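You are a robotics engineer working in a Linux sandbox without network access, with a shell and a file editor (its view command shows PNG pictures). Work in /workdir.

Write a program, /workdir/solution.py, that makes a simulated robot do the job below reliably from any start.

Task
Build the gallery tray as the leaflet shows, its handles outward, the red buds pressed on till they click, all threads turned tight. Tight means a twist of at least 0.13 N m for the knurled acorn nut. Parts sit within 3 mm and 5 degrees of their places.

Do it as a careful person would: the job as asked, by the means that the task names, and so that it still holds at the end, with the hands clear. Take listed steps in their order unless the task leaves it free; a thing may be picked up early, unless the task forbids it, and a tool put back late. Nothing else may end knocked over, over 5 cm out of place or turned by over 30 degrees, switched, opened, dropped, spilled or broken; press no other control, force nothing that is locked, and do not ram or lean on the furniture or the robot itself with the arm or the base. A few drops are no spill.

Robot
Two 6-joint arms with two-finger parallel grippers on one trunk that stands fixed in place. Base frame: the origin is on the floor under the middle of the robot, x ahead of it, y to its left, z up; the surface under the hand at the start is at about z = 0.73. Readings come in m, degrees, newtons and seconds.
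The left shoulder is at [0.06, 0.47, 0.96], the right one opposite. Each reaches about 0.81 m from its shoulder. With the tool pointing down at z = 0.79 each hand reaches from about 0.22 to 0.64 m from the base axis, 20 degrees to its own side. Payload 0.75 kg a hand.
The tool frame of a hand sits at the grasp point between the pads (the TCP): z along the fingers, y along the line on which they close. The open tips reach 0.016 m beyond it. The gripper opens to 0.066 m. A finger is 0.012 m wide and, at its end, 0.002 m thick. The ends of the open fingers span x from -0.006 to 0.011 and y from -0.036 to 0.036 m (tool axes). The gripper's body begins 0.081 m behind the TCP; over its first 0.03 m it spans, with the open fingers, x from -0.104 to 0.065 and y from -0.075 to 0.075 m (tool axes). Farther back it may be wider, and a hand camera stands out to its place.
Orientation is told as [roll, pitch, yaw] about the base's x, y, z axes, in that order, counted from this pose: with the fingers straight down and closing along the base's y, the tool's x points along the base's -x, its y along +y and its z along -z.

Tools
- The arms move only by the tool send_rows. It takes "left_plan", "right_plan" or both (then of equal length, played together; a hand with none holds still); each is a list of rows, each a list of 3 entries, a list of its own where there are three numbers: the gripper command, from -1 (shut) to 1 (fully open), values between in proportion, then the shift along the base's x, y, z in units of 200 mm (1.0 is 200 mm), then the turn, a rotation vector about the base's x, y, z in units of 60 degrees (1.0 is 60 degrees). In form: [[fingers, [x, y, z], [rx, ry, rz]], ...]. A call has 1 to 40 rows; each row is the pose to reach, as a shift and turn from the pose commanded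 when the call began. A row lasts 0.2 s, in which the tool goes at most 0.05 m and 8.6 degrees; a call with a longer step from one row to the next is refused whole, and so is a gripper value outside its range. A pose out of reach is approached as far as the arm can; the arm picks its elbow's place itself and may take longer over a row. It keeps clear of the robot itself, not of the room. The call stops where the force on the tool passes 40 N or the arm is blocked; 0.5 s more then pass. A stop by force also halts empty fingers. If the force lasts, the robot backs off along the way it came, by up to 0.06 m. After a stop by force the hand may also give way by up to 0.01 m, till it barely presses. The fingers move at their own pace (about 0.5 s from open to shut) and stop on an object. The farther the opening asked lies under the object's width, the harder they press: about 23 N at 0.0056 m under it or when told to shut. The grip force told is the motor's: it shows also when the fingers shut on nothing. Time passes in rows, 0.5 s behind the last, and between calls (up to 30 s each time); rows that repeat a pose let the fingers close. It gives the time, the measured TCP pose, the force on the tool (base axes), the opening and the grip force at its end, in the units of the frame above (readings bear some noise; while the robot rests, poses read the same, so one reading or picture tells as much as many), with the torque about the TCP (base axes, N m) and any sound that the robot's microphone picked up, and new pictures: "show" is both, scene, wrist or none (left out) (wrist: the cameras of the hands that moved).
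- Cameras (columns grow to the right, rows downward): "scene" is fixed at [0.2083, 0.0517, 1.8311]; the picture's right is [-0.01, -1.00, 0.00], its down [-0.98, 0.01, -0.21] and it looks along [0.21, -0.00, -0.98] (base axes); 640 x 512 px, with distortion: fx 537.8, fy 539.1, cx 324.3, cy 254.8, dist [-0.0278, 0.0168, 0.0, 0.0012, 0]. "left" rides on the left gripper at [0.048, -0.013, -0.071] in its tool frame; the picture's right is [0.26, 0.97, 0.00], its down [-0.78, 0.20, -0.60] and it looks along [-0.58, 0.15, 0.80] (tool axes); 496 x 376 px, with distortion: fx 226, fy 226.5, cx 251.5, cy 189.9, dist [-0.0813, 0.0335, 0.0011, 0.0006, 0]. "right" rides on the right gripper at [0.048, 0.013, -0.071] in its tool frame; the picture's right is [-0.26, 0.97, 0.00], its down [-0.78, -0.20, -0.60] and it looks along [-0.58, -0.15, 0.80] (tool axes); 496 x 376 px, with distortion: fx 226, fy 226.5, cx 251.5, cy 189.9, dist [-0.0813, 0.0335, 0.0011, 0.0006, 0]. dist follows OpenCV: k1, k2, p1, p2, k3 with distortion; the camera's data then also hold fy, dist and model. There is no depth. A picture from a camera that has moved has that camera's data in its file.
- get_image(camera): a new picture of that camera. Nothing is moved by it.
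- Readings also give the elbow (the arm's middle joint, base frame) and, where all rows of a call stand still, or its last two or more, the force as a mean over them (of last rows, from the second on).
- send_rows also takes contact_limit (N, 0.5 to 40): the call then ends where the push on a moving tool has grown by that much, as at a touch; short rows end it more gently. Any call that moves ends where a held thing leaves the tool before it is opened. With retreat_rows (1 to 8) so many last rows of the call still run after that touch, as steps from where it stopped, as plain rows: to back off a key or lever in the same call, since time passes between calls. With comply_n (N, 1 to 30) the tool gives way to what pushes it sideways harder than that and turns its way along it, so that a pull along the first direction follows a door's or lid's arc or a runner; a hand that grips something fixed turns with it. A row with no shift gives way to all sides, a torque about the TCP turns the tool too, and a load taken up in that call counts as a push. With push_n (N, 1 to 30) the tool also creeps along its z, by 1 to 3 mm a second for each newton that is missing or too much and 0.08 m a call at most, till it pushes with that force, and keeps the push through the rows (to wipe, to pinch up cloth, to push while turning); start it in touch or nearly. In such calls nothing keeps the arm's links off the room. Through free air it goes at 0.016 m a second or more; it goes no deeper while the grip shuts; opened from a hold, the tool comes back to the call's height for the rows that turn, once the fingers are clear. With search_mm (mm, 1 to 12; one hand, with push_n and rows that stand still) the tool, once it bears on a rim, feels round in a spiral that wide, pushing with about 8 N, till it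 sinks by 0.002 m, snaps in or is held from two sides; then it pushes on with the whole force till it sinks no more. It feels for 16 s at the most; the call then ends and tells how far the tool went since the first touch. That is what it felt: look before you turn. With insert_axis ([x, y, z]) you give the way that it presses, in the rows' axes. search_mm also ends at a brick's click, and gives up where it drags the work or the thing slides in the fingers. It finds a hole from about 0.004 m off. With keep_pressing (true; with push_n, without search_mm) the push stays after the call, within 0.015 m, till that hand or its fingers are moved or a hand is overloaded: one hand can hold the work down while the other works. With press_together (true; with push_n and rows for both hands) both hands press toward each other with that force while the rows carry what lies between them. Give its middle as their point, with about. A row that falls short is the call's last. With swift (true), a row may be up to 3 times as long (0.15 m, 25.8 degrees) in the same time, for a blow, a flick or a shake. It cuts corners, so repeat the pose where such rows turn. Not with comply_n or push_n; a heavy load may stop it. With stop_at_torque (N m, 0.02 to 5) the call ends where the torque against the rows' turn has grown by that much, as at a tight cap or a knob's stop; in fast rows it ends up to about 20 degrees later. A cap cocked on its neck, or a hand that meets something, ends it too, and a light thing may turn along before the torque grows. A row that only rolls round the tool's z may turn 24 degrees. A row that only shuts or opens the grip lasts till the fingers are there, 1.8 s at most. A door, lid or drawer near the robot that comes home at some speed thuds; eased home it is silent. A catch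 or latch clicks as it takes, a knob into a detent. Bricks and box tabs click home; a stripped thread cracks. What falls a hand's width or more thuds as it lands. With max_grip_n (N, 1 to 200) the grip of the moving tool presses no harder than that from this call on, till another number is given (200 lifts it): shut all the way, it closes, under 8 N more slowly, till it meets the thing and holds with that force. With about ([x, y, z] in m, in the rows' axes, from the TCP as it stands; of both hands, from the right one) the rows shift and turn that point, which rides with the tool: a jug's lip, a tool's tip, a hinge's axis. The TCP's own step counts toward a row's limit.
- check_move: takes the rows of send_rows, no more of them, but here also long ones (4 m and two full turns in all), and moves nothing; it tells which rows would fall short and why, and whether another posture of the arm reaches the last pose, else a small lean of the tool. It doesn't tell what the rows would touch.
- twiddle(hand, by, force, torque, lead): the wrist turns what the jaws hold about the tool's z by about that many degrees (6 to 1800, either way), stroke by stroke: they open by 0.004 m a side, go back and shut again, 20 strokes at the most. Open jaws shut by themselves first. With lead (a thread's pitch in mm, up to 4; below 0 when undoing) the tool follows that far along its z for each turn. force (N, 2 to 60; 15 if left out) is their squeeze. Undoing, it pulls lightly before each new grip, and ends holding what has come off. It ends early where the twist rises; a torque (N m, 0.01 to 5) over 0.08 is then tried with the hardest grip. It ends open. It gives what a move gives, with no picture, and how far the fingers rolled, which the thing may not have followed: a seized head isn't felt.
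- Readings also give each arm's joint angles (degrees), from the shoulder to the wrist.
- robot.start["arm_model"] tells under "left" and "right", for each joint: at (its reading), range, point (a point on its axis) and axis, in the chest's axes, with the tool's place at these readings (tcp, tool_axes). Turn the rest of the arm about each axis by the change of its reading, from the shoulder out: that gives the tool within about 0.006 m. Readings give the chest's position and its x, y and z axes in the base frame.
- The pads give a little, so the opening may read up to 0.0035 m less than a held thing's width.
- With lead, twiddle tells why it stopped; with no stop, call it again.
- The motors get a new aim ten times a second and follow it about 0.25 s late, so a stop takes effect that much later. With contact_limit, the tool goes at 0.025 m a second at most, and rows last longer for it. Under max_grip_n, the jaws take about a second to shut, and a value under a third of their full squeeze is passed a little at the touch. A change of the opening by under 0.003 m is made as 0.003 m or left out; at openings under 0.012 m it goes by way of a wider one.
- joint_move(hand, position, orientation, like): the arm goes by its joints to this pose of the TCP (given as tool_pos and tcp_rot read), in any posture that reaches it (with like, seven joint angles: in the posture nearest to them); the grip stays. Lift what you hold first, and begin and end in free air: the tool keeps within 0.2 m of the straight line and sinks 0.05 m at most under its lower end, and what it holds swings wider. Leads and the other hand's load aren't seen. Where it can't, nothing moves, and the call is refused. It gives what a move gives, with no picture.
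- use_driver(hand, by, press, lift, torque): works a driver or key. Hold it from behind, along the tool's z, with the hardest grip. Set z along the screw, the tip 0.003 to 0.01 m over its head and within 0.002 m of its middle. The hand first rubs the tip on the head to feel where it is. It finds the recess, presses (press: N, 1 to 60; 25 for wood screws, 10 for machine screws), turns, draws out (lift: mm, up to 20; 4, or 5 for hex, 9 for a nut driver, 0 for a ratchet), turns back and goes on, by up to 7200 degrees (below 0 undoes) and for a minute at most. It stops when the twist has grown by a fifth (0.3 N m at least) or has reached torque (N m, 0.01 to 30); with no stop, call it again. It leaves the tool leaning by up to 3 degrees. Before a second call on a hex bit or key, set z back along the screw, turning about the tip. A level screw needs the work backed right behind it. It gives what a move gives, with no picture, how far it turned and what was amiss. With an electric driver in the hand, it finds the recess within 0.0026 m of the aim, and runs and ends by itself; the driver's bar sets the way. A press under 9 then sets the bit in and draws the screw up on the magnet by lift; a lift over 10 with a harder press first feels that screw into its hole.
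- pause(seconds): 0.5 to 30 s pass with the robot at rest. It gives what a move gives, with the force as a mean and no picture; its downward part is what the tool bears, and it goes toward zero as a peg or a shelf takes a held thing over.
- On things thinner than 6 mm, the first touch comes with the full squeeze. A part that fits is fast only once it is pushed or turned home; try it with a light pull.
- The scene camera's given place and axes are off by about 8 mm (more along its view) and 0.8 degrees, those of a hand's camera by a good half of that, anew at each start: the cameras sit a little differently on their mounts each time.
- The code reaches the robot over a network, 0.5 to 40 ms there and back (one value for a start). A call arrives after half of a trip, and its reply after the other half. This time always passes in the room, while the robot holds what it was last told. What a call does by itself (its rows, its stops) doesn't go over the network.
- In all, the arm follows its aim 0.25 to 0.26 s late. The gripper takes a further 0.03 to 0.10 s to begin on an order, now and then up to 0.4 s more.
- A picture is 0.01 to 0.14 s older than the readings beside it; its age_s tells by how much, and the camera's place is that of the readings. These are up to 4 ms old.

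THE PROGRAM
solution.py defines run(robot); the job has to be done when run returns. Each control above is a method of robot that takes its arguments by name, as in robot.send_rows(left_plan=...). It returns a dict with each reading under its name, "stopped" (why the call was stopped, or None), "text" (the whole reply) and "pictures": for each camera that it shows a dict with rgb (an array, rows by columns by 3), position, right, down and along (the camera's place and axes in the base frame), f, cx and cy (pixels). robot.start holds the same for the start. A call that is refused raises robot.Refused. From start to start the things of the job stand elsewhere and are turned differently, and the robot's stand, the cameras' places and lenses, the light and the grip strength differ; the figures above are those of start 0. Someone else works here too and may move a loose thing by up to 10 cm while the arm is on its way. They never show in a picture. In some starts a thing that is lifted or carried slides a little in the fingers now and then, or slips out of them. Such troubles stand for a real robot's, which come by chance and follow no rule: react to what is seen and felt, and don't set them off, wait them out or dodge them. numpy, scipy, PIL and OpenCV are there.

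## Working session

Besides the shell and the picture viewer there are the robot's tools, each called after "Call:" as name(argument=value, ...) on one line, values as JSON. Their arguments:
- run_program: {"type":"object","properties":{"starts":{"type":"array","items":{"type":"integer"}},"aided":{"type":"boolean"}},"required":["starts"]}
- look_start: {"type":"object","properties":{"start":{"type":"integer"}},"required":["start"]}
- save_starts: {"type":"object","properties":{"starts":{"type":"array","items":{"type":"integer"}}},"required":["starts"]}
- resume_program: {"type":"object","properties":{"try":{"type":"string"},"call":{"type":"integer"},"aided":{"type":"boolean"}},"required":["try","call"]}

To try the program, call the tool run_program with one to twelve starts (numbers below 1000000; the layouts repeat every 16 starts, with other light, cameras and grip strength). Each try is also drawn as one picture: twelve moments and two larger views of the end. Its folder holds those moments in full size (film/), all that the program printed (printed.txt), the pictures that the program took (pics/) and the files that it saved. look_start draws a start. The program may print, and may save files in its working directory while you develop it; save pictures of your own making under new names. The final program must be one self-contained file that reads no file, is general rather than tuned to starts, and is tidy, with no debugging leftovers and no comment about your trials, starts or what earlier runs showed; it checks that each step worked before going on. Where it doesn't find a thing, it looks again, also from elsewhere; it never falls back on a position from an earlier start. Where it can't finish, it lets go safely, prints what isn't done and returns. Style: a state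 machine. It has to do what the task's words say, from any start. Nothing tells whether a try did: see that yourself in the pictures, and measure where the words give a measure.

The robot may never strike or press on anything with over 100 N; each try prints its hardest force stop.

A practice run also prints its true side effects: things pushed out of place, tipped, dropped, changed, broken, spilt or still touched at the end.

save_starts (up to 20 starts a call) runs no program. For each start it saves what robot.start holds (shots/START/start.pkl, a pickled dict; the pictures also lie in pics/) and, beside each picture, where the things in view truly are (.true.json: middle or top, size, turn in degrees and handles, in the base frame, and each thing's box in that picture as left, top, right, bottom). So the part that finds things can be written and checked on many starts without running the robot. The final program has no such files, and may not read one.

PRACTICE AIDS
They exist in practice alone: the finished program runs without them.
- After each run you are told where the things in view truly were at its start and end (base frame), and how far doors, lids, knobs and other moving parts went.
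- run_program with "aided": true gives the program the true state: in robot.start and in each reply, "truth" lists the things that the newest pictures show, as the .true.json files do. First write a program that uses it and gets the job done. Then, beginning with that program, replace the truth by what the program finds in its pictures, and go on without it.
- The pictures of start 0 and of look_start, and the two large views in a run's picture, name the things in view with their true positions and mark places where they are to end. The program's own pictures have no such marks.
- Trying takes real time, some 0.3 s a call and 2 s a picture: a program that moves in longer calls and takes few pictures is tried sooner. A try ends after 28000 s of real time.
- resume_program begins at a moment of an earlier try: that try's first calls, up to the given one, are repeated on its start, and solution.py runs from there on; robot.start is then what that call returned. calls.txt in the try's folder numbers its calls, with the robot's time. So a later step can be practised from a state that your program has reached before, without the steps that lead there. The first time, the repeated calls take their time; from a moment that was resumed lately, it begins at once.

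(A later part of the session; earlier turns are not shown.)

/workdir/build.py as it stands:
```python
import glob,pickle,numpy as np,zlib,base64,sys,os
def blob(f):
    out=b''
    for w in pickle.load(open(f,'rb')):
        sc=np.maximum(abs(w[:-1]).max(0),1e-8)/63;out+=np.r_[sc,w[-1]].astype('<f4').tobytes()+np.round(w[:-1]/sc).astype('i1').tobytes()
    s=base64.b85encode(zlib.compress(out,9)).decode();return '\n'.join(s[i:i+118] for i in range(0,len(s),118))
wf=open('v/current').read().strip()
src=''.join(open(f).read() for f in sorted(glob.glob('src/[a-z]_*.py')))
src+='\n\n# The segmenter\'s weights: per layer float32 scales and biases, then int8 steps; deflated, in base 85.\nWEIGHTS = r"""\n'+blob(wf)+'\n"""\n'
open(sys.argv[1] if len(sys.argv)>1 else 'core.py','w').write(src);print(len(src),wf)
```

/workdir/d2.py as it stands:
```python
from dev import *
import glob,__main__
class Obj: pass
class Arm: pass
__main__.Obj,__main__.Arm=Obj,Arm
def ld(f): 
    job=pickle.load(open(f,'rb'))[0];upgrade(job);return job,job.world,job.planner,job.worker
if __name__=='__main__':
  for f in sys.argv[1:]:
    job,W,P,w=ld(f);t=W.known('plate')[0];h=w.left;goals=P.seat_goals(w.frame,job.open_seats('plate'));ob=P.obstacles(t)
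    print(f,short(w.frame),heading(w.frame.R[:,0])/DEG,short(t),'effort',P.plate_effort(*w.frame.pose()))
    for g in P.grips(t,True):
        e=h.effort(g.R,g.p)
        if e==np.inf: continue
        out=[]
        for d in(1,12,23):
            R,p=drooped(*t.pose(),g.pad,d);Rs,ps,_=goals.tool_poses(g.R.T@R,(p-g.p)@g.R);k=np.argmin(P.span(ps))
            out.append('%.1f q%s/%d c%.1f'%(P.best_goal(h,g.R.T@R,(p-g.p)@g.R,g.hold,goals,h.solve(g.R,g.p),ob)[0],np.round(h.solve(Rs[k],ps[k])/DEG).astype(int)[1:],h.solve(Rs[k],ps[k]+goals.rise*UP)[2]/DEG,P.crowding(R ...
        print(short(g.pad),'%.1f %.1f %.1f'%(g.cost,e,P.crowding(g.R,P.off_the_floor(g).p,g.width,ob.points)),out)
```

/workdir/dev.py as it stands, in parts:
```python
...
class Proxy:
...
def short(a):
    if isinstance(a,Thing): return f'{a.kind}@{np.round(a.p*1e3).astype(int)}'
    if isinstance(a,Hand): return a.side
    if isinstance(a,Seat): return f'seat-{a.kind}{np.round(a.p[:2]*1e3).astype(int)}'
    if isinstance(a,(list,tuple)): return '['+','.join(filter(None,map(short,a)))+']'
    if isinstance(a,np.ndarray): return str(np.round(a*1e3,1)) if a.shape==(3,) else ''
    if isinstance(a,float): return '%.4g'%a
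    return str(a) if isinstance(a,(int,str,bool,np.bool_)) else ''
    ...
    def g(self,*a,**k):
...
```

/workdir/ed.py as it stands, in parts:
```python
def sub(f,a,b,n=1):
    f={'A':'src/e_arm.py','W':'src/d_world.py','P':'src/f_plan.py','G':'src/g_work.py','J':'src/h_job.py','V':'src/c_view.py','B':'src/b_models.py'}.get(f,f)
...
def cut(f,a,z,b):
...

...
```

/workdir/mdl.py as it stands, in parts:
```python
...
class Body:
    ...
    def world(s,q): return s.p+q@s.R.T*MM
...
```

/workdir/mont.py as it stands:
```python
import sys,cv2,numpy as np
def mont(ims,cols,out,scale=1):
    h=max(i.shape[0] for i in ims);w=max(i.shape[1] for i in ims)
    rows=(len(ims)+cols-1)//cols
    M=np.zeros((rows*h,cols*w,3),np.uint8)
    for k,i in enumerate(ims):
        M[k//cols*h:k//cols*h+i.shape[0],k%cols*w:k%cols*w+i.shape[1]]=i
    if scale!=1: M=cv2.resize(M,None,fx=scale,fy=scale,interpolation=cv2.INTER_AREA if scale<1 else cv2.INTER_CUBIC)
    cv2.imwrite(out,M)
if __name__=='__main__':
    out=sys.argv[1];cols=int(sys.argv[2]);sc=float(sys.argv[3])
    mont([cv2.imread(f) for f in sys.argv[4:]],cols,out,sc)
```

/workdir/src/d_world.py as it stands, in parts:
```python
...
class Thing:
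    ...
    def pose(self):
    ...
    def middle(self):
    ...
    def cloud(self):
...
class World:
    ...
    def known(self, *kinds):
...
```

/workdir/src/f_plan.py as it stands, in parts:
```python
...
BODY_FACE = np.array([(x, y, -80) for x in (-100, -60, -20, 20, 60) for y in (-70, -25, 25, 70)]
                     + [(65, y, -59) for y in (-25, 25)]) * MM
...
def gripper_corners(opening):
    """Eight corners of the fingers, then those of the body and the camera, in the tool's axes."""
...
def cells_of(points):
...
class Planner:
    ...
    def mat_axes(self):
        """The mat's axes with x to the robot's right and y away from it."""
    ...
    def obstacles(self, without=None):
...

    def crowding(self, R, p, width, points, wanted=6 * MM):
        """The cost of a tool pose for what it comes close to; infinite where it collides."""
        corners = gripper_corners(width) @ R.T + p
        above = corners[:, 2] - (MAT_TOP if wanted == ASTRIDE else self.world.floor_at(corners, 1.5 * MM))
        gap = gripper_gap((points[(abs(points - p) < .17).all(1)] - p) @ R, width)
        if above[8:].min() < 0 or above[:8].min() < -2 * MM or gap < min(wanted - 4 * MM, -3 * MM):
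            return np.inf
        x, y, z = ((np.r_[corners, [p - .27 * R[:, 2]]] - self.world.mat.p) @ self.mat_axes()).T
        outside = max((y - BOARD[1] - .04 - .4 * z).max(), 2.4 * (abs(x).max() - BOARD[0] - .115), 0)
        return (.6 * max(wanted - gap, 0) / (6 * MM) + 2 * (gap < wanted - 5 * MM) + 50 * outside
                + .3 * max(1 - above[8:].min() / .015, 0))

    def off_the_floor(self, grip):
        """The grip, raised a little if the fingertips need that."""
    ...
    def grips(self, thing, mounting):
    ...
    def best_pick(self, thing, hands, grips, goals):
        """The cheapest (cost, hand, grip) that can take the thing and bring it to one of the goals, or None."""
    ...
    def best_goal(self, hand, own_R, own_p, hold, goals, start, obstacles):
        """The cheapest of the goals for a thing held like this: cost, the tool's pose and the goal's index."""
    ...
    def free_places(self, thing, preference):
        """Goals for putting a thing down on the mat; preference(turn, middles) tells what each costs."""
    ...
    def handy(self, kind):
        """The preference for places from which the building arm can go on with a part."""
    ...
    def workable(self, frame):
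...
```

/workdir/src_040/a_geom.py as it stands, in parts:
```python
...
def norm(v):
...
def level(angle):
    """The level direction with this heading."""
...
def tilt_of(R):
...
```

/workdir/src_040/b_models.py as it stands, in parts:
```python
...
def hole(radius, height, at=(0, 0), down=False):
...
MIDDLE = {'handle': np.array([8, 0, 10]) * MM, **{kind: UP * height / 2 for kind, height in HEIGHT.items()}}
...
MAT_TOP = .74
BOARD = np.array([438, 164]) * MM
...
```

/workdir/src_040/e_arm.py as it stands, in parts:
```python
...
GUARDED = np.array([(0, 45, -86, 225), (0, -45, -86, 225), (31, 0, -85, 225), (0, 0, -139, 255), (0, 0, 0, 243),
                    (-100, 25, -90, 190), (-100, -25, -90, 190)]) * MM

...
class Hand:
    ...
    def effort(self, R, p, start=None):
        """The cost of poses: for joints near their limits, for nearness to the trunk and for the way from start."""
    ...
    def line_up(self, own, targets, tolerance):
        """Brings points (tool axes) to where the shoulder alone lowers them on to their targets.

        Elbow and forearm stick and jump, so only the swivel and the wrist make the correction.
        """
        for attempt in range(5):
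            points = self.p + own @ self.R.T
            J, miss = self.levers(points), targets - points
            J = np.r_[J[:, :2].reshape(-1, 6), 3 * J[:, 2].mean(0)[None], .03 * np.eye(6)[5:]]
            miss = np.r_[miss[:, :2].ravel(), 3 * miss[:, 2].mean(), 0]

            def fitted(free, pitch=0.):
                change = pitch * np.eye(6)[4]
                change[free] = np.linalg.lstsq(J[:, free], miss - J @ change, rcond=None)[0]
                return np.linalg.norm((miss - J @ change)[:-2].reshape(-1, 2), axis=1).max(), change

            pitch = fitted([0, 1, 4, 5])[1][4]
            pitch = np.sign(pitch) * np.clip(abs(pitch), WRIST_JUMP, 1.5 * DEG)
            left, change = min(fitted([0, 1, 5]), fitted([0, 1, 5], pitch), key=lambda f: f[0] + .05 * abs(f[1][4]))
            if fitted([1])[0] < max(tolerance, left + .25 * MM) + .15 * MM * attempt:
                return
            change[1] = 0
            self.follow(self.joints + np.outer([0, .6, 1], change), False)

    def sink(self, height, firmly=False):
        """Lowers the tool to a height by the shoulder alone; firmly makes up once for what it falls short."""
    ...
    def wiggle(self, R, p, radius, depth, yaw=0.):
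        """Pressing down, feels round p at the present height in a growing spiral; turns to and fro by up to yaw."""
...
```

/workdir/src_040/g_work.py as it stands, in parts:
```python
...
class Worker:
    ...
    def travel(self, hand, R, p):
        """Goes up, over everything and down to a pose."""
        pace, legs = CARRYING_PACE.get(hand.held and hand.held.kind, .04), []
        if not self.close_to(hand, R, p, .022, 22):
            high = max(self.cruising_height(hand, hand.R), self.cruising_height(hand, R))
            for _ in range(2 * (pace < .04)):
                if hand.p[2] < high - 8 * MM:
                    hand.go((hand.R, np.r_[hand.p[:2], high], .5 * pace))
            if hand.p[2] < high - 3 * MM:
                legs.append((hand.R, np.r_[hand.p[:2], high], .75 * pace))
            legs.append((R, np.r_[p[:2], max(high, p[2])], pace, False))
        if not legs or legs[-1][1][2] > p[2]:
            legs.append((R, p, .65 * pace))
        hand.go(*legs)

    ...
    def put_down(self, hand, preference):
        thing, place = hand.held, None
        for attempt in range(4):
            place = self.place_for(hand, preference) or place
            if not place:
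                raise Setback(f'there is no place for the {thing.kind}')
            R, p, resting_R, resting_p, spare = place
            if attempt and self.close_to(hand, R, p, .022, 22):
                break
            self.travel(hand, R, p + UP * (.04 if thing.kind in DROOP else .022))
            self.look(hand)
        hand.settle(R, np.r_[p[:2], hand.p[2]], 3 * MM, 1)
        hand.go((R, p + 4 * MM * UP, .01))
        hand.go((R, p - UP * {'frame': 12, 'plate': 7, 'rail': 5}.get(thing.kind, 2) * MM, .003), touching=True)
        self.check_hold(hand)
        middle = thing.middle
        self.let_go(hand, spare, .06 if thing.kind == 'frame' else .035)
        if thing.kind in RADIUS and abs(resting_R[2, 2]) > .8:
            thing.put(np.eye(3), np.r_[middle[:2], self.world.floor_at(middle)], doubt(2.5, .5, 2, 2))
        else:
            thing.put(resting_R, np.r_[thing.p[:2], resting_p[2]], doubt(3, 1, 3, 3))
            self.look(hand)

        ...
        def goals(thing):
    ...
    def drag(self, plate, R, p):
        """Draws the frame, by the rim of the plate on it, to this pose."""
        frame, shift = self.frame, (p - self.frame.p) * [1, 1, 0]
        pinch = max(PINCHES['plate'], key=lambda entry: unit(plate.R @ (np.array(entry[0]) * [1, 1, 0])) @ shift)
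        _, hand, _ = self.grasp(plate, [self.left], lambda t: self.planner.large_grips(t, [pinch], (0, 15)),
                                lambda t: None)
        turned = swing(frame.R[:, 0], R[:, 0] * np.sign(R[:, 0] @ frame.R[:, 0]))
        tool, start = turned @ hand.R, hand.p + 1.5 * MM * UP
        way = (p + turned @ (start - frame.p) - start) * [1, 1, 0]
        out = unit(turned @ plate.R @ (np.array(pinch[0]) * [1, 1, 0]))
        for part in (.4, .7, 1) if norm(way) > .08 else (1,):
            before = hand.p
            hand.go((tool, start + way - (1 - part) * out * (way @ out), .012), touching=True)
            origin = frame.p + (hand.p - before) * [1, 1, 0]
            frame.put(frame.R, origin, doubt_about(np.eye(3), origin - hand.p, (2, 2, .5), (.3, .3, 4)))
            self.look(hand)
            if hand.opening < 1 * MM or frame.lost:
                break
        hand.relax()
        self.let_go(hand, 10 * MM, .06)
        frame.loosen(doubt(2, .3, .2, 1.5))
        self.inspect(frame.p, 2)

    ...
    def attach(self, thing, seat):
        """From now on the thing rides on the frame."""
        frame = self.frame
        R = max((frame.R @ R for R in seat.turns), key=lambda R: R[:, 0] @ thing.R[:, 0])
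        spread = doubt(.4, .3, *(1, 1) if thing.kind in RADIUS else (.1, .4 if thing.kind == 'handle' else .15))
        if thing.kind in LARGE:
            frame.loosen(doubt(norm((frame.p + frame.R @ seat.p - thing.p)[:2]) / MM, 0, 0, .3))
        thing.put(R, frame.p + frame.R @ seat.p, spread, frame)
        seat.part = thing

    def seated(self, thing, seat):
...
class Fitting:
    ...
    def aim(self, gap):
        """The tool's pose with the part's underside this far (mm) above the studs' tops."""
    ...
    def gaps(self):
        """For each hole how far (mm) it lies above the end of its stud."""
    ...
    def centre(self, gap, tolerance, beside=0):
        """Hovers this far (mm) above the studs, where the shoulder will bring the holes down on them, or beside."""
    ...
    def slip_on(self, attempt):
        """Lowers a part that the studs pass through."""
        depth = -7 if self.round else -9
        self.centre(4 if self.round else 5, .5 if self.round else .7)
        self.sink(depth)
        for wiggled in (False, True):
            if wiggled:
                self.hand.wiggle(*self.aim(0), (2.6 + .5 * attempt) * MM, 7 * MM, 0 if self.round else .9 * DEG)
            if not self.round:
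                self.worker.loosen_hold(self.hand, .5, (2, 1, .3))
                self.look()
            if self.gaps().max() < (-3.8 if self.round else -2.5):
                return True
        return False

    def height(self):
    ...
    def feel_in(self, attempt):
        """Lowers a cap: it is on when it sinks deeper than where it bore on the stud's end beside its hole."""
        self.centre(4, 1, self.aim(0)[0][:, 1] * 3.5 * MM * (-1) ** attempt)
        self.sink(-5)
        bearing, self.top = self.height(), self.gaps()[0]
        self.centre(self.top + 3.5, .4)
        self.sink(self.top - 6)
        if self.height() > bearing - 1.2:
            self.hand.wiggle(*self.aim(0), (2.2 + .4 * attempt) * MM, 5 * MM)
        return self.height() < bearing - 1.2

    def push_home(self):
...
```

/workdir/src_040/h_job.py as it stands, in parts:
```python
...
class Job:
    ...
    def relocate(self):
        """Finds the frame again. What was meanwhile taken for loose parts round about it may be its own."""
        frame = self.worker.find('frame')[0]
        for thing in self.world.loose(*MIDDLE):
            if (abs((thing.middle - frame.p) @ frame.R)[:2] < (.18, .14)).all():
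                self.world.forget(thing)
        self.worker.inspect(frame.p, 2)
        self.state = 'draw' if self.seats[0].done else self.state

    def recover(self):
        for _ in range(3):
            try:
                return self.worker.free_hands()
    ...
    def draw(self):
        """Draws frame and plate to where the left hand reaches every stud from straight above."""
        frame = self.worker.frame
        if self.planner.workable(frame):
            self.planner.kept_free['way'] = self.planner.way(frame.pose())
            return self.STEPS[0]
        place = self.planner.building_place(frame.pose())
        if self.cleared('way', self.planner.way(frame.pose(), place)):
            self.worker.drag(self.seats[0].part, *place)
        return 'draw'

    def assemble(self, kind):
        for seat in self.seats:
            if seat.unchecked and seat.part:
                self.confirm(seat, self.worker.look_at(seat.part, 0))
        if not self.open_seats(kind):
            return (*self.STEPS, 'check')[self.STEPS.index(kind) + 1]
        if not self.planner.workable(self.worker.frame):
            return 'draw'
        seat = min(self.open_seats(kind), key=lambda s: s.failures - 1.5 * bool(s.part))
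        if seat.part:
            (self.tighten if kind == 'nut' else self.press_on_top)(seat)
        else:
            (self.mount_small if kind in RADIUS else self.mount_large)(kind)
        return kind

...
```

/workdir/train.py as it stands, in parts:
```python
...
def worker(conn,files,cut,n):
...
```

View /workdir/v/m.png

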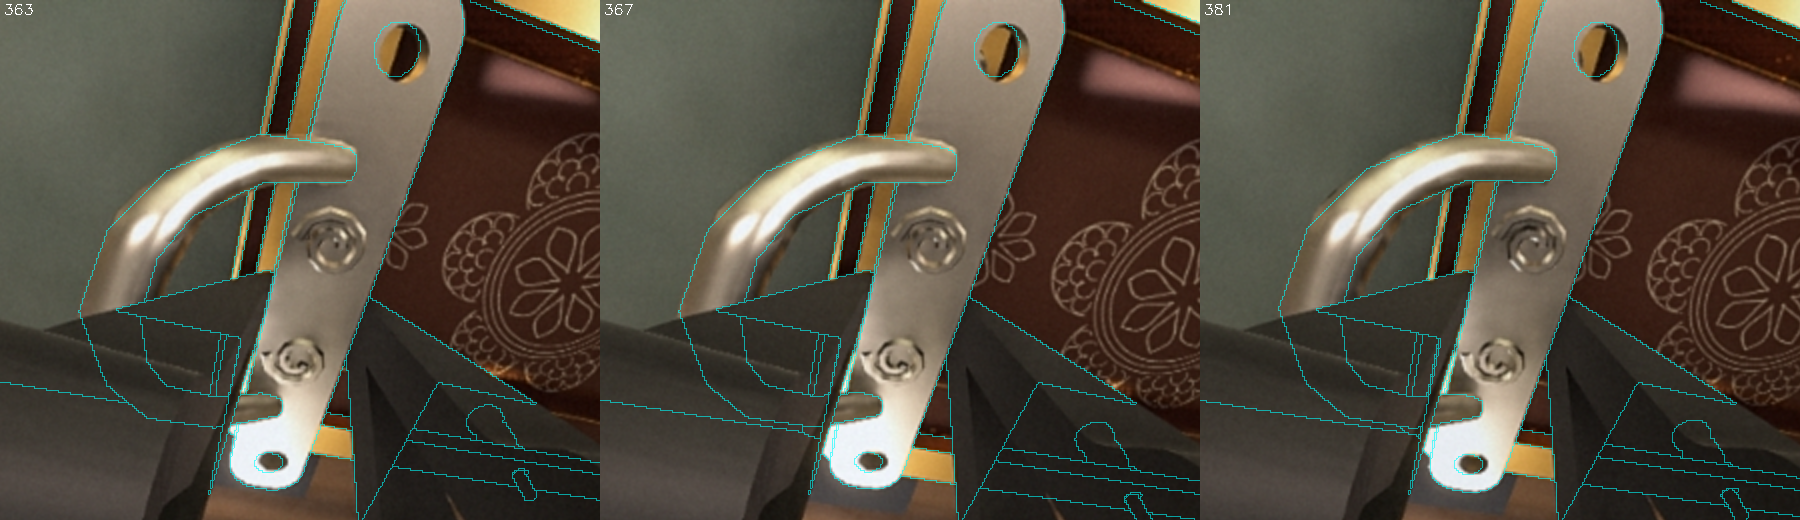

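```bash
cd /workdir; python - <<'E'
from ed import *
# click counts as success
sub(G,'''        bearing, self.top = self.height(), self.gaps()[0]
        self.centre(self.top + 3.5, .4)
        self.sink(self.top - 6)
        if self.height() > bearing - 1.2:
            self.hand.wiggle(*self.aim(0), (2.2 + .4 * attempt) * MM, 5 * MM)
        return self.height() < bearing - 1.2
''','''        bearing, top = self.height(), self.gaps()[0]

        def on():
            return self.height() < bearing - 1.2 or self.seat.kind == 'bud' and self.hand.clicks > 0

        if not on():
            self.centre(top + 3.5, .4)
            self.sink(top - 6)
        if not on():
            self.hand.wiggle(*self.aim(0), (2.2 + .4 * attempt) * MM, 5 * MM)
        return on()
''')
sub(G,'''"""Lowers a cap: it is on when it sinks deeper than where it bore on the stud's end beside its hole."""''','''"""Lowers a cap: it is on when it clicks, or sinks deeper than where it bore on the stud beside its hole."""''')
sub(G,'''        """Lowers a part that the studs pass through."""
        depth = -7 if self.round else -9
        self.centre(4 if self.round else 5, .5 if self.round else .7)
        self.sink(depth)
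        for wiggled in (False, True):
            if wiggled:
                self.hand.wiggle(*self.aim(0), (2.6 + .5 * attempt) * MM, 7 * MM, 0 if self.round else .9 * DEG)
''','''        """Lowers a part that the studs pass through; later attempts aim a little to one side after another."""
        beside = 1.1 * MM * level((90 * attempt + 45 * self.seat.failures) * DEG) * (attempt > 0)
        self.centre(4 if self.round else 5, .5 if self.round else .7, beside)
        self.sink(-7 if self.round else -9)
        for wiggled in (False, True):
            if wiggled:
                R, p = self.aim(0)
                self.hand.wiggle(R, p + beside, (2.6 + .3 * attempt) * MM, 7 * MM, 0 if self.round else .9 * DEG)
''')
sub(G,"        for attempt in range(4):\n            self.worker.travel(self.hand, *self.aim(28))","        for attempt in range(5):\n            self.worker.travel(self.hand, *self.aim(28))")
sub(G,"        seat.part = thing\n","        seat.part, thing.failures = thing, 0\n")
sub(G,"[pinch], (0, 15))","[pinch], (0, 15, 30))")
# draw
sub(J,'''        self.state = 'draw' if self.seats[0].done else self.state
''','''        self.state = 'draw' if self.seats[0].done else self.state

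    def needs_drawing(self):
        return not self.planner.workable(self.worker.frame) and self.seats[0].part.failures < 4
''')
sub(J,'''        if self.planner.workable(frame):
            self.planner.kept_free['way']''','''        if not self.needs_drawing():
            self.planner.kept_free['way']''')
sub(J,'''        if not self.planner.workable(self.worker.frame):
            return 'draw'
        seat''','''        if self.needs_drawing():
            return 'draw'
        seat''')
# guard
sub(A,'''(-100, 25, -90, 190), (-100, -25, -90, 190)]) * MM''','''(-100, 25, -90, 190), (-100, -25, -90, 190), (-104, 0, -130, 197)]) * MM''')
# way in
sub(P,'''    def crowding(self''','''    def way_in(self, hand):
        """Places of the tool by which a light part gets from near the table's edge over the mat while still low."""
        (R, p), inward, obstacles = hand.pose(), self.mat_axes()[:, 1], self.obstacles(hand.held)
        length = min(.08 - BOARD[1] - (hand.held.middle - self.world.mat.p) @ inward, .1)
        load = np.r_[hand.held.cloud(), p + np.r_[gripper_corners(hand.opening), BODY_FACE] @ R.T]
        for part, lift in product((1, .6), (.02, .045)) if length > .02 else ():
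            shifts = lift * UP + np.outer(np.linspace(0, part * length, 10), inward)
            swept, end = load + shifts[:, None], p + shifts[-1]
            if ((swept[..., 2] > obstacles.heights[cells_of(swept)] + 3 * MM).all() and hand.effort(R, end) < .3
                    and self.crowding(R, end, hand.opening, obstacles.points) < .2):
                return [p + shifts[0], end]
        return []

    def crowding(self''')
sub(G,'''            if hand.p[2] < high - 3 * MM:
                legs.append((hand.R, np.r_[hand.p[:2], high], .75 * pace))
''','''            if hand.held and hand.held.kind in MIDDLE and hand.held.middle[2] < MAT_TOP + .03:
                legs += [(hand.R, place, .5 * pace) for place in self.planner.way_in(hand)]
            start = legs[-1][1] if legs else hand.p
            if start[2] < high - 3 * MM:
                legs.append((hand.R, np.r_[start[:2], high], .75 * pace))
''')
E
python build.py; cat mall.sh; cat mc.py | head -40
```

```text
450599 v/w9.pkl
#!/bin/bash
# mock on layouts given (default all), two at a time
L=${@:-$(seq 16 31)}; echo $L | tr ' ' '\n' | CFG='{"steps":0}' xargs -P2 -I{} sh -c 'python mock.py {} > mk/o{}.txt 2>&1'
for i in $L; do cat mk/o$i.txt | grep -v "^\[\]\|The tray is built\|(call" | cut -c1-200 | head -${N:-12}; done
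from d2 import *
job,W,P,w=ld(sys.argv[1]);kind=sys.argv[2];where=sys.argv[3];rng=np.random.default_rng(1);F=w.frame;out=[]
for i in range(int(sys.argv[4])):
    R=rot_z(rng.random()*6.3)@rot_y(rng.choice(RESTING_ROLLS[1:] if kind=='handle' else (0,90,90,RESTING_TILTS[kind][-1]) if kind!='rosette' else (0,))*DEG)
    for _ in range(999):
        q=(rng.random(2)*2-1)*{'in':[.13,.09],'rim':[.13,.09],'out':[.17,.13],'free':[.4,.25]}[where];m=F.p+F.R@np.r_[q,0];gap=([.1326,.0925]-abs(q)).min()
        if where=='rim' and gap>.02 or where=='out' and not -.02<gap<.003 or where=='free' and (gap>-.09 or W.inside_mat(m)<.05): continue
        m[2]=F.p[2]+.0242 if where in('in','rim') else W.floor_at(m*[1,1,0]+.745*UP)
        p=m-(R@MIDDLE[kind])*[1,1,0]-UP*(CLOUDS[kind]@R[2]).min();c=CLOUDS[kind]@R.T+p;ob=P.obstacles().points
        from scipy.spatial import cKDTree
        if where in('in','rim') and (abs((c-F.p)@F.R)[:,:2]>[.1305,.0904]).any(): continue
        ob=ob[ob[:,2]>m[2]+.002]
        if cKDTree(ob).query(c)[0].min()>.002: break
    t=W.add(kind,R,p,doubt(1,1,1,1));t0=time.time();g=P.free_places(t,P.handy(kind));pl=P.best_pick(t,W.hands,P.grips(t,False),g);s=''
    if pl and kind=='handle':
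        _,h,gr=pl;k=P.best_goal(h,gr.R.T@R,(p-gr.p)@gr.R,gr.hold,g,None,P.obstacles(t));s=' hold %.0f to %.0f tool %.0f'%(gr.hold*1e3,np.arctan2(-g.Rs[k[3]][2,0],g.Rs[k[3]][2,2])/DEG,180-tilt_of(k[1])/DEG)
    out.append('%s t%.0f %s%s'%(np.round(q*1e3).astype(int),np.arctan2(-R[2,0],R[2,2])/DEG,'%.1f'%pl[0] if pl else 'NONE',s)+(' %.0fs'%(time.time()-t0) if time.time()-t0>3 else ''));W.forget(t)
print(kind,where,' | '.join(out))
```

```bash
cd /workdir; ps aux | grep "l5.py" | head -3; ./mall.sh 16 19 22 25 28 31 2>&1 | cut -c1-170
```

```text
agent    17366  0.0  0.0   4320  2632 ?        S    16:56   0:00 grep l5.py
# 16
  MOCK 288 hand in floor -0.00661558143480423
  MOCK 835 left hits frame -1.7
  MOCK 835 left hits bud -3.9
  MOCK 836 left hits bud -2.5
  MOCK 881 left hits bud -1.3
state done calls 896 sim 1309s real 177s cpu 152s setbacks 0
# 19
  MOCK 109 left hits frame -1.8
  MOCK 119 left hits frame -8.9
  MOCK 333 hand in floor -0.005298232983458551
  MOCK 883 left hits frame -1.9
  MOCK 883 left hits bud -4.2
  MOCK 884 left hits bud -3.2
state done calls 934 sim 1375s real 164s cpu 139s setbacks 0
# 22
  MOCK 282 hand in floor -0.0022030511162697275
  MOCK 299 hand in floor -0.00595444632680342
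state done calls 940 sim 1376s real 184s cpu 160s setbacks 0
# 25
  MOCK 275 hand in floor -0.005301124055256179
  MOCK 804 left hits bud -2.6
  MOCK 805 left hits bud -1.4
state done calls 856 sim 1228s real 151s cpu 134s setbacks 0
# 28
  MOCK 273 hand in floor -0.005408528830296189
  MOCK 798 left hits bud -2.8
  MOCK 799 left hits bud -1.9
state done calls 848 sim 1216s real 135s cpu 122s setbacks 0
# 31
  MOCK 329 hand in floor -0.00593873758233554
  MOCK 833 hand in floor -0.003080917562046981
state done calls 934 sim 1387s real 167s cpu 156s setbacks 0
```

```bash
cd /workdir; ls mk/ | head -30 | tr '\n' ' '; grep -c "go . [45] " mk/*16*/trace.txt mk/*19*/trace.txt 2>/dev/null; ls runs/040_start63/ck | tr '\n' ' '; echo '{"resume":"/workdir/runs/040_start63/ck/0139.pkl","setbacks":6,"until":260,"seconds":2700,"steps":0}' > cfg.json; cat stub.py; sed -n '/^def run/,$p' dev.py | cut -c1-250
```

```text
16 17 18 19 20 21 22 23 24 25 26 27 28 29 30 31 a.txt all.txt b.txt o16.txt o17.txt o18.txt o19.txt o20.txt o21.txt o22.txt o23.txt o24.txt o25.txt o26.txt mk/16/trace.txt:19
mk/19/trace.txt:19
0000.pkl 0028.pkl 0039.pkl 0058.pkl 0084.pkl 0099.pkl 0103.pkl 0107.pkl 0111.pkl 0139.pkl 0147.pkl 0153.pkl 0157.pkl 0162.pkl 0166.pkl 0170.pkl 0174.pkl 0178.pkl 0183.pkl s0036.pkl s0095.pkl s0096.pkl s0101.pkl s0105.pkl s0109.pkl s0134.pkl s0145.pkl s0151.pkl s0155.pkl s0160.pkl s0164.pkl s0168.pkl s0172.pkl s0176.pkl s0181.pkl import sys; sys.path.insert(0,'/workdir')
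from dev import run
def run(robot,cfg=None):
    global PX,JOB
    cfg=cfg or json.load(open('/workdir/cfg.json'));PX=Proxy(robot,cfg);t0=time.time();c0=time.process_time()
    for n in 'survey search find post_watcher grasp pick let_go put_down transfer drag inspect mount attach free_hands lower'.split()+cfg.get('wrap',[]): wrap(Worker,n)
    for n in 'engage slip_on feel_in push_home'.split(): wrap(Fitting,n)
    for n in 'tighten press_on_top leave'.split(): wrap(Job,n)
    wrap(Hand,'go',after_go);wrap(Worker,'take_view',after_view);wrap(Worker,'take_in',after_in)
    wrap(Hand,'work_fingers',lambda h,a,k,r:PX.log('fingers',short(a),'-> %.1f'%(h.opening*1e3)))
    def landing(h,a,k,r):
        P=h.p+a[0]@h.R.T;J=h.levers(P)[:,:,1];m=P+J*((a[1]-P)[:,2].mean()/J[:,2].mean())-a[1];PX.log('line_up','%.1f'%(np.linalg.norm(m[:,:2],axis=1).max()*1e3),short(m.mean(0)),'h%.1f'%((P-a[1])[:,2].min()*1e3));h.lined=a[:2]
    def sunk(h,a,k,r):
        o,t=getattr(h,'lined',None) or (np.zeros((1,3)),h.p[None]);h.lined=None;PX.log('sink','%.1f'%(a[0]*1e3),'miss %.1f'%((h.p[2]-a[0])*1e3),'off',short((h.p+o@h.R.T-t).mean(0)),'op%.1f'%(h.opening*1e3),'Fz%.0f'%PX.last[h.side+'_force'][2])
    wrap(Hand,'line_up',landing);wrap(Hand,'sink',sunk)
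    wrap(Hand,'wiggle',lambda h,a,k,r:PX.log('wiggle','miss',short(h.p-a[1])))
    wrap(Hand,'roll',lambda h,a,k,r:PX.log('roll %.0f'%(a[0]/DEG),'q6 %.0f twist %.3f op %.1f'%(h.joints[5]/DEG,h.twist,h.opening*1e3),short(h.p)))
    wrap(World,'forget',lambda w,a,k,r:PX.log('forget',short(a)));wrap(World,'add',lambda w,a,k,r:PX.log('add',short(r),'t%.0f'%(tilt_of(r.R)/DEG)))
    if cfg.get('resume'):
        JOB=pickle.load(open(cfg['resume'],'rb'))[0];w=JOB.worker;w.robot=w.left.robot=w.right.robot=PX;w.segmenter=core.Segmenter();upgrade(JOB);PX.n=int(cfg['resume'][-8:-4])
        if cfg.get('patch'): exec(cfg['patch'],dict(globals(),job=JOB))
    else: JOB=Job(PX)
    job=JOB;step=Job.step;S=[];rec=Job.recover;nset=[0]
    def mystep(self):
        if self.state in cfg.get('until',[]): raise Halt('until')
        if nset[0]>=cfg.get('setbacks',99): raise Halt('setbacks')
        checkpoint(self);PX.log('=====',self.state);S.append(f'{self.state[:4]}@{PX.n}');step(self)
    def myrec(self): nset[0]+=1;print(f'  (call {PX.n})');rec(self)
    Job.step,Job.recover=mystep,myrec
    try: job.run()
    except Halt as e: print('HALT',e);checkpoint(job)
    except Exception: traceback.print_exc(file=sys.stdout);PX.log(traceback.format_exc())
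    finally: Job.step,Job.recover=step,rec
    pickle.dump(PX.rows,open('rows.pkl','wb'))
    if cfg.get('steps',1): print(' '.join(S))
    print(f'state {job.state} calls {PX.n} sim {PX.t:.0f}s real {time.time()-t0:.0f}s cpu {time.process_time()-c0:.0f}s setbacks {nset[0]}')
    return job
```

```bash
cd /workdir; echo '{"resume":"/workdir/runs/040_start63/ck/0139.pkl","setbacks":6,"until":["baluster"],"seconds":2700,"steps":0}' > cfg.json; cp stub.py solution.py
```

```text
(no output)
```

Call:
resume_program(try="040_start63", call=139, aided=true)

```text
start 63: the program ran to its end; ended at 327 s after 62 calls; force stops 0; side effects: none; picture: runs/041_start63/film.png
truly, at the start (base frame, m): cast foot frame middle [0.54, 0.045, 0.779], turned -90.0 degrees; chased oblong plate middle [0.54, 0.338, 0.747], turned -90.0 degrees; baluster middle [0.438, 0.174, 0.755], turned 165.0 degrees; baluster middle [0.338, 0.006, 0.755], turned -75.0 degrees; baluster middle [0.341, 0.461, 0.755], turned 31.0 degrees; baluster middle [0.366, 0.198, 0.755], turned 131.0 degrees; baluster middle [0.289, 0.198, 0.738], turned 88.0 degrees; baluster middle [0.331, 0.329, 0.755], turned -27.0 degrees; gallery rail middle [0.54, -0.252, 0.751], turned -90.0 degrees; scroll handle middle [0.399, -0.332, 0.756], turned 175.0 degrees; scroll handle middle [0.372, 0.396, 0.756], turned 90.0 degrees; rosette middle [0.403, -0.09, 0.744], turned -90.0 degrees; rosette middle [0.312, -0.144, 0.744], turned -170.0 degrees; knurled acorn nut middle [0.287, 0.048, 0.739], turned 165.0 degrees; knurled acorn nut middle [0.405, -0.248, 0.749], turned -139.0 degrees; knurled acorn nut middle [0.291, 0.125, 0.739], turned 32.0 degrees
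truly, at the end (base frame, m): cast foot frame middle [0.492, 0.336, 0.779], turned -92.0 degrees; chased oblong plate middle [0.491, 0.337, 0.769], turned -92.0 degrees; baluster middle [0.332, 0.253, 0.755], turned 148.0 degrees; baluster middle [0.338, 0.006, 0.755], turned -75.0 degrees; baluster middle [0.341, 0.461, 0.755], turned 31.0 degrees; baluster middle [0.366, 0.198, 0.755], turned 131.0 degrees; baluster middle [0.289, 0.198, 0.738], turned 88.0 degrees; baluster middle [0.331, 0.329, 0.755], turned -27.0 degrees; gallery rail middle [0.54, -0.252, 0.751], turned -90.0 degrees; scroll handle middle [0.399, -0.331, 0.756], turned 175.0 degrees; scroll handle middle [0.35, 0.424, 0.749], turned 114.0 degrees; rosette middle [0.403, -0.09, 0.744], turned -90.0 degrees; rosette middle [0.312, -0.144, 0.744], turned -170.0 degrees; knurled acorn nut middle [0.287, 0.048, 0.739], turned 165.0 degrees; knurled acorn nut middle [0.403, -0.246, 0.749], turned 132.0 degrees; knurled acorn nut middle [0.291, 0.125, 0.739], turned 32.0 degrees
  (call 198)
Not done: 6 x baluster, 1 x rail, 2 x handle, 4 x nut, 2 x rosette, 2 x bud
HALT until
state baluster calls 201 sim 327s real 121s cpu 5s setbacks 1
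```

```bash
cd /workdir; grep -i "setback" runs/041_start63/printed.txt; ./tt 041_start63 139 201 200 | cut -c1-170 | grep -v "look r\|fingers" | head -70
```

```text
state baluster calls 201 sim 327s real 121s cpu 5s setbacks 1
 139 238.4 ===== plate
 141 245.3 go l 2 [509.9 84.4 880.7] miss [0.6 0.3 0.9] [0.2 -0.1 0. ] op65.9 Fz2
 142 245.3 look l 142 fram:0.01/684X rail:0.00/70X rose:0.00/42X | frame[-0.8 0.9 -0.1]t0/0
 142 245.3 grasp [plate@[541 45 809],[left]]
 144 254.8 go l 2 [452.1 43.1 871. ] miss [0.1 0.8 -1. ] [-0.1 -0.1 -0. ] op13.9 Fz3
 145 254.8 look l 145 fram:0.00/18X plat:0.91/262 rail:0.84/29 | frame[-0.8 0.9 -0.1]t0/0
 146 256.6 go l 1 [449.6 41.3 869.6] miss [-0.6 -1. -0.2] [0. 0.4 0.2] op13.9 Fz-1
 147 257.9 go l 1 [449.6 41.3 849.6] miss [-0.6 0.5 -0.3] [0. -0.1 -0.1] op13.9 Fz2
 148 258.8 line_up 0.4 [-0.1 -0.4 0. ] h4.6
 149 260.1 sink 843.1 miss -0.1 off [-0.4 -1. -1.6] op13.9 Fz2
 151 263.7 go l 1 [446.7 41.3 892.3] miss [-2.4 1. -10. ] [0.7 1.3 0.2] op4.9 Fz-5
 152 263.7 look l 152 fram:0.82/170 plat*:0.88/221 | frame[1.2 -0.1 -0.1]t0/0 plate[0.2 0.7 1.1]t0/0
 152 263.7 mount [[seat-plate[0 0]]]
 152 263.7 engage []
 153 265.2 go l 1 [445.6 41.2 863.4] miss [-0.5 -0.3 2.6] [-0.1 -0.3 -0. ] op4.9 Fz-1
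 153 265.2 post_watcher []
 155 269.2 look l 155 fram:0.90/160 rose:0.00/18X plat*:0.86/220 | frame[1.2 -0.1 -0.1]t0/0 plate[0.4 0.3 1.3]t1/1
 157 270.6 go l 1 [445.5 41.2 855.6] miss [-0.8 -0.5 2. ] [-0.2 -0.3 -0.2] op4.9 Fz-1
 158 270.6 look l 158 fram:0.89/154 rail:0.11/11X plat*:0.87/220 | frame[1.2 -0.1 -0.1]t0/0 plate[0.4 -0.6 0.7]t0/1
 160 272.0 go l 1 [445.5 41.3 847.6] miss [-0.7 -0.8 2.1] [-0.2 -0.2 -0.1] op4.9 Fz-0
 161 272.0 look l 161 fram:0.96/105 rail:0.39/27X plat*:0.88/221 | frame[1.1 -0.1 -0. ]t0/0 plate[1.4 -1. -0.2]t0/1
 163 273.4 go l 1 [445.6 41.2 842.3] miss [-0.7 -0.4 1.1] [0.1 0. 0.1] op4.9 Fz-1
 164 273.4 look l 164 fram:0.95/102 rail:0.54/33 rose:0.00/17X plat*:0.87/216 | frame[1.1 -0.1 -0. ]t0/0 plate[0.4 -0.5 0.7]t0/1
 165 273.4 slip_on [0]
 166 274.6 go l 1 [445.6 41.2 840.3] miss [-0.5 0.2 -0.9] [0. -0.1 -0.1] op4.9 Fz-2
 167 275.6 line_up 0.2 [-0.1 0. 0. ] h3.7
 168 277.3 sink 826.3 miss 1.4 off [-1.3 0.9 -7.1] op4.9 Fz-1
 169 277.3 look l 169 fram:0.89/100 rail:0.75/44 nut:0.08/17X rose:0.00/21X plat*:0.86/212 | frame[1.1 -0.1 -0. ]t0/0 plate[0.9 -1.3 0. ]t1/1
 170 277.3 slip_on -> True
 170 277.3 engage -> True
 170 277.3 push_home []
 171 278.9 go l 1 [445.7 41.9 817.7] miss [-0.5 0.2 1.5] [-0.1 -0.2 -0.1] T op4.9 Fz-0
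 172 280.2 go l 1 [445.7 41.9 806.2] miss [-0.2 -0.4 1.6] [-0. -0.1 0.1] T op4.9 Fz-1
 173 281.5 go l 1 [445.7 41.9 794.7] miss [0.1 0. 1. ] [-0.3 -0.3 0. ] T op4.9 Fz-1
 174 282.8 go l 1 [445.7 41.9 783.2] miss [-0. -1. 0.5] [-0.1 -0. -0. ] T op4.9 Fz-2
 175 284.1 go l 1 [445.7 41.9 776.7] miss [0.1 -0.9 3.3] [-0.3 -0.3 -0.1] T op4.9 Fz2
 177 287.2 go l 1 [446.1 40.5 840.2] miss [-1. 0.8 -0.9] [0. 0.2 0. ] op10.8 Fz-3
 178 287.2 look l 178 fram:0.49/102X plat:0.91/263 rail:0.87/103 | frame[-0. -0.2 -0. ]t0/0
 179 287.2 attach [plate@[540 45 762],seat-plate[0 0]]
 179 287.2 ===== draw
 179 287.2 drag [plate@[539 46 762],[494.9 343.6 740. ]]
 179 287.2 grasp [plate@[539 46 762],[left]]
 181 296.8 go l 3 [543.7 181.5 806.1] miss [0.3 -0.3 -0.2] [-0.2 -0.1 0.1] op16.0 Fz2
 182 296.8 look l 182 plat:0.88/183 fram:0.58/92 | frame[-0.9 1.1 -0. ]t0/0
 183 298.3 go l 1 [543.8 182.1 786.2] miss [0.7 -0.8 0.8] [-0.2 -0.2 -0.4] op16.0 Fz1
 183 298.3 line_up 1.1 [-1. 0. 0.] h5.8
 184 299.6 sink 779.7 miss -0.8 off [-1. 0.7 -2.3] op16.0 Fz1
 186 303.6 go l 1 [498.4 299.9 781.1] miss [-2.3 -6. -1.7] [-0.2 0.2 -0.5] T op4.7 Fz-6
 187 303.6 look l 187 plat:0.74/159 fram:0.35/77X | frame[-2.9 2.1 -0.1]t0/0
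 188 306.3 go l 1 [498.6 388.8 781.1] miss [-2.3 -7.5 -1.7] [-0.2 0.1 -1.4] T op4.7 Fz-5
 189 306.3 look l 189 plat:0.75/146 fram:0.52/90/s25 | frame[-2.9 2.6 -0.1]t0/0
 190 309.2 go l 1 [498.8 477.7 781.1] miss [-0.8 -6.2 -1.5] [0.2 0.2 -1.1] T op4.7 Fz-1
 191 309.2 look l 191 plat:0.71/151 fram:0.47/82X/s17 | frame[-2.7 2.7 -0.1]t0/0
 194 312.8 go l 1 [497.6 471.6 840. ] miss [0.3 0.4 -1. ] [0.1 -0.1 0.4] op14.8 Fz-2
 194 312.8 inspect [[489.2 338.7 739.9],2]
 195 317.4 go l 2 [498.6 369.6 906.9] miss [-1.1 0.2 0.4] [0.2 0.1 -0.1] op65.9 Fz-4
 196 317.4 look l 196 plat:0.90/317 fram:0.79/106/s26 | frame[-1.2 1.8 0. ]t0/0
 197 320.2 go l 1 [440.6 309.4 898.8] miss [-0.1 -0.7 0.3] [-0.2 0.1 0.4] op65.9 Fz-0
 198 320.2 look l 198 plat:0.84/422 fram:0.76/129/s37 balu:0.49/33X | frame[-1. 1.7 -0.1]t0/0
 198 320.2 ===== draw
 200 322.1 go l 1 [440.3 309.6 903.3] miss [0.7 0.4 1.3] [0.2 -0. -0.1] op65.9 Fz-3
 201 327.4 go l 1 [310. 460. 950.] miss [0.1 0.2 0.6] [0.2 -0.1 -0.2] op65.9 Fz-0
```

```bash
cd /workdir; cat > nw.py <<'E'
"""nw.py ck: why there is no way to take the subject"""
from d2 import *
for f in sys.argv[1:]:
    job,W,P,w=ld(f);t=w.subject;print(f,short(t),'tilt %.0f'%(tilt_of(t.R)/DEG),'R2',np.round(t.R[2],2),'near',[short(u) for u in W.known() if u is not t and norm(u.cloud()[:,None][::5]-t.cloud()[::9],axis=2).min()<.03] if 0 else [(short(u),round(1e3*np.linalg.norm(u.cloud()[:,None]-t.cloud()[::5],axis=2).min())) for u in W.known() if u is not t and np.linalg.norm(u.cloud()[:,None]-t.cloud()[::5],axis=2).min()<.03])
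    ob=P.obstacles(t);gs=list(P.grips(t,False));goals=P.free_places(t,P.handy(t.kind));print(' grips',len(gs),'goals',len(goals.costs),'least %.1f'%goals.least)
    for h in W.hands:
        a=[g for g in gs if h.effort(g.R,g.p)+h.effort(g.R,g.p+.1*UP)<np.inf];b=[g for g in a if P.crowding(g.R,P.off_the_floor(g).p,g.width,ob.points)<np.inf]
        c=[P.best_goal(h,g.R.T@t.R,(t.p-g.p)@g.R,g.hold,goals,None,ob)[0] for g in b[:12]];print(' ',h.side,'reach',len(a),'clear',len(b),np.round(c,1))
    pl=P.best_pick(t,W.hands,gs,goals);print('  best',pl and pl[0])
E
python nw.py runs/040_start63/ck/s0101.pkl runs/040_start58/ck/s0277.pkl runs/040_start58/ck/s0586.pkl; ./tt 040_start58 272 280 | cut -c1-150;./tt 040_start58 581 589 | cut -c1-150
```

```text
runs/040_start63/ck/s0101.pkl handle@[360 405 742] tilt 31 R2 [-0.5 -0.1  0.8] near [('baluster@[344 465 734]', 7)]
 grips 18 goals 6978 least 1.2
  left reach 14 clear 0 []
  right reach 0 clear 0 []
  best None
runs/040_start58/ck/s0277.pkl baluster@[272 273 740] tilt 97 R2 [-1.   0.  -0.1] near []
 grips 342 goals 9072 least 0.0
  left reach 174 clear 85 [2.5 2.5 2.5 2.5 2.5 inf 2.5 2.5 2.5 2.6 2.6 inf]
  right reach 0 clear 0 []
  best 2.7244039590044506
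runs/040_start58/ck/s0586.pkl nut@[348  69 756] tilt 126 R2 [-0.8 -0.  -0.6] near []
 grips 342 goals 5040 least 0.0
  left reach 299 clear 257 [inf inf inf inf inf inf inf inf inf inf inf inf]
  right reach 100 clear 97 [2.5 2.5 2.5 2.5 2.5 2.5 2.5 2.5 inf 2.5 2.5 2.5]
  best 2.651901315961606
 272 401.4 attach [baluster@[549 443 764],seat-baluster[112 -45]]
 272 401.4 leave [seat-baluster[112 -45]]
 273 402.3 fingers [0.0214] -> 21.6
 274 404.2 go l 1 [549.9 440.9 864.2] miss [-0.9 1.4 -0.3] [0.3 0. 0.2] op21.6 Fz-3
 275 404.2 look l 275 plat:0.83/335/s28 fram:0.38/77X | frame[-1. -0.2 0.1]t0/0
 275 404.2 ===== baluster
 275 404.2 transfer [[baluster@[264 269 731]]]
 275 404.2 grasp [baluster@[264 269 731],[left,right]]
 276 409.1 go l 2 [274.8 275.6 852.3] miss [-0. 0.1 -0.3] [-0.1 0. -0.2] op66.0 Fz-1
 277 409.1 look l 277 plat:0.87/277 fram:0.46/80X rose:0.23/26X | frame[-1. -0.2 0.1]t0/0
 277 409.1 SETBACK there is no way to take the baluster
 278 410.5 fingers [0.066] -> 66.0
 279 412.2 go l 1 [275.6 276.5 899.8] miss [-0.4 -0.1 0.2] [-0.2 -0. 0.1] op66.0 Fz-4
 279 412.2 ===== baluster
 279 412.2 transfer [[baluster@[272 273 740]]]
 279 412.2 grasp [baluster@[272 273 740],[left,right]]
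 280 415.4 go l 1 [292.9 270.8 776.4] miss [0.3 0.4 0.2] [-0.1 -0.1 0.2] op30.0 Fz2
 581 863.5 fingers [0.0268] -> 26.8
 582 865.0 go l 1 [350.9 68.5 796.4] miss [0.5 -0. -0.5] [0.1 -0.1 0. ] op26.8 Fz-3
 582 865.0 ===== nut
 582 865.0 grasp [nut@[348 66 740],[left]]
 583 869.8 go l 3 [348.2 65.8 791.9] miss [-0. 0.9 0.3] [-0.1 0.1 -0.1] op30.8 Fz2
 584 869.8 look l 584 | 
 585 873.6 go l 3 [311.2 37.7 867. ] miss [-1.1 -0.3 -0.7] [-0. 0.4 0.1] op66.0 Fz2
 586 873.6 look l 586 nut:0.29/22X | 
 586 873.6 SETBACK there is no way to take the nut
 587 874.6 fingers [0.066] -> 66.0
 588 876.2 go l 1 [309.6 38.2 899.6] miss [-0.6 -0.7 -1. ] [0.1 0.2 -0.2] op66.0 Fz-4
 588 876.2 ===== nut
 588 876.2 transfer [[nut@[356 -235 749],nut@[362 -144 749],nut@[348 69 756]]]
 588 876.2 grasp [nut@[356 -235 749],[left,right]]
 589 885.4 go l 1 [310. 460. 950.] miss [0.2 0.2 0.7] [0. -0. 0.] op66.0 Fz-0
```

```bash
cd /workdir; ./tt 040_start63 36 46 | cut -c1-190; grep -h "hand[:l]" runs/040_start63/trace.txt | grep "look\|add\|forget" | sed 's/  */ /g' | cut -c1-190 | sed -n '8,30p'; rm -f v/m.png; M=oc W=4 python sv.py 040_start63 101 105
```

```text
 36 64.4 !! stopped in row 12 (left hand): the held thing left the tool
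 36 64.4 SETBACK stopped in row 12 (left hand): the held thing left the tool
 36 64.4 lower [left]
 36 64.4 forget [handle@[365 390 836]]
 37 65.6 fingers [0.007] -> 6.1
 39 68.0 joint_move left None [0.3725, 0.3876, 0.9065] [-0.9, 0.7, 31.3]
 39 68.0 go l 1 [368.5 391.2 900. ] miss [5.9 -1.3 5.9] [-0.3 -1.3 0.2] op6.1 Fz-1
 39 68.0 ===== make_room
 39 68.0 transfer [[bud@[431 117 748],bud@[587 -110 748]]]
 39 68.0 grasp [bud@[431 117 748],[left,right]]
 40 73.2 go l 2 [422.5 110.3 784.7] miss [-0.5 -0.1 -0.1] [-0.1 0.2 0. ] op29.1 Fz2
 41 73.2 look l 41 mat:0.15/16X fram:0.75/330/s22 plat:0.81/61 balu:0.49/62X balu:0.47/89X | frame[-0.7 1.1 -0.1]t0/0
 42 78.4 go l 3 [424.2 112.8 786.8] miss [-0.3 -1. -0.9] [0.1 0.1 -0. ] op29.1 Fz2
 43 78.4 look l 43 fram:0.93/326 plat:0.83/139 | frame[-0.6 1.1 -0.1]t0/0
 44 80.5 go l 1 [427.5 115.4 785.8] miss [0.1 0.7 -1.6] [0.1 0.1 -0. ] op29.1 Fz2
 45 80.5 look l 45 fram:0.93/372 plat:0.87/110 | frame[-0.7 1. -0.1]t0/0
 46 82.5 go l 1 [428. 115.9 765. ] miss [-1.6 1.6 -0.9] [0.2 0.2 -0.3] op29.1 Fz3
 145 255.2 look l 145 fram:0.61/251/s28 plat:0.06/288X/s20 rail:0.18/10X hand:0.27/49X | frame[-2.7 0.9 -0.1]t0/0
 160 273.8 look l 160 fram:0.02/60X plat:0.44/437X rail:0.78/146 hand:0.35/30X | frame[-3.7 1.6 -0.1]t0/0
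```

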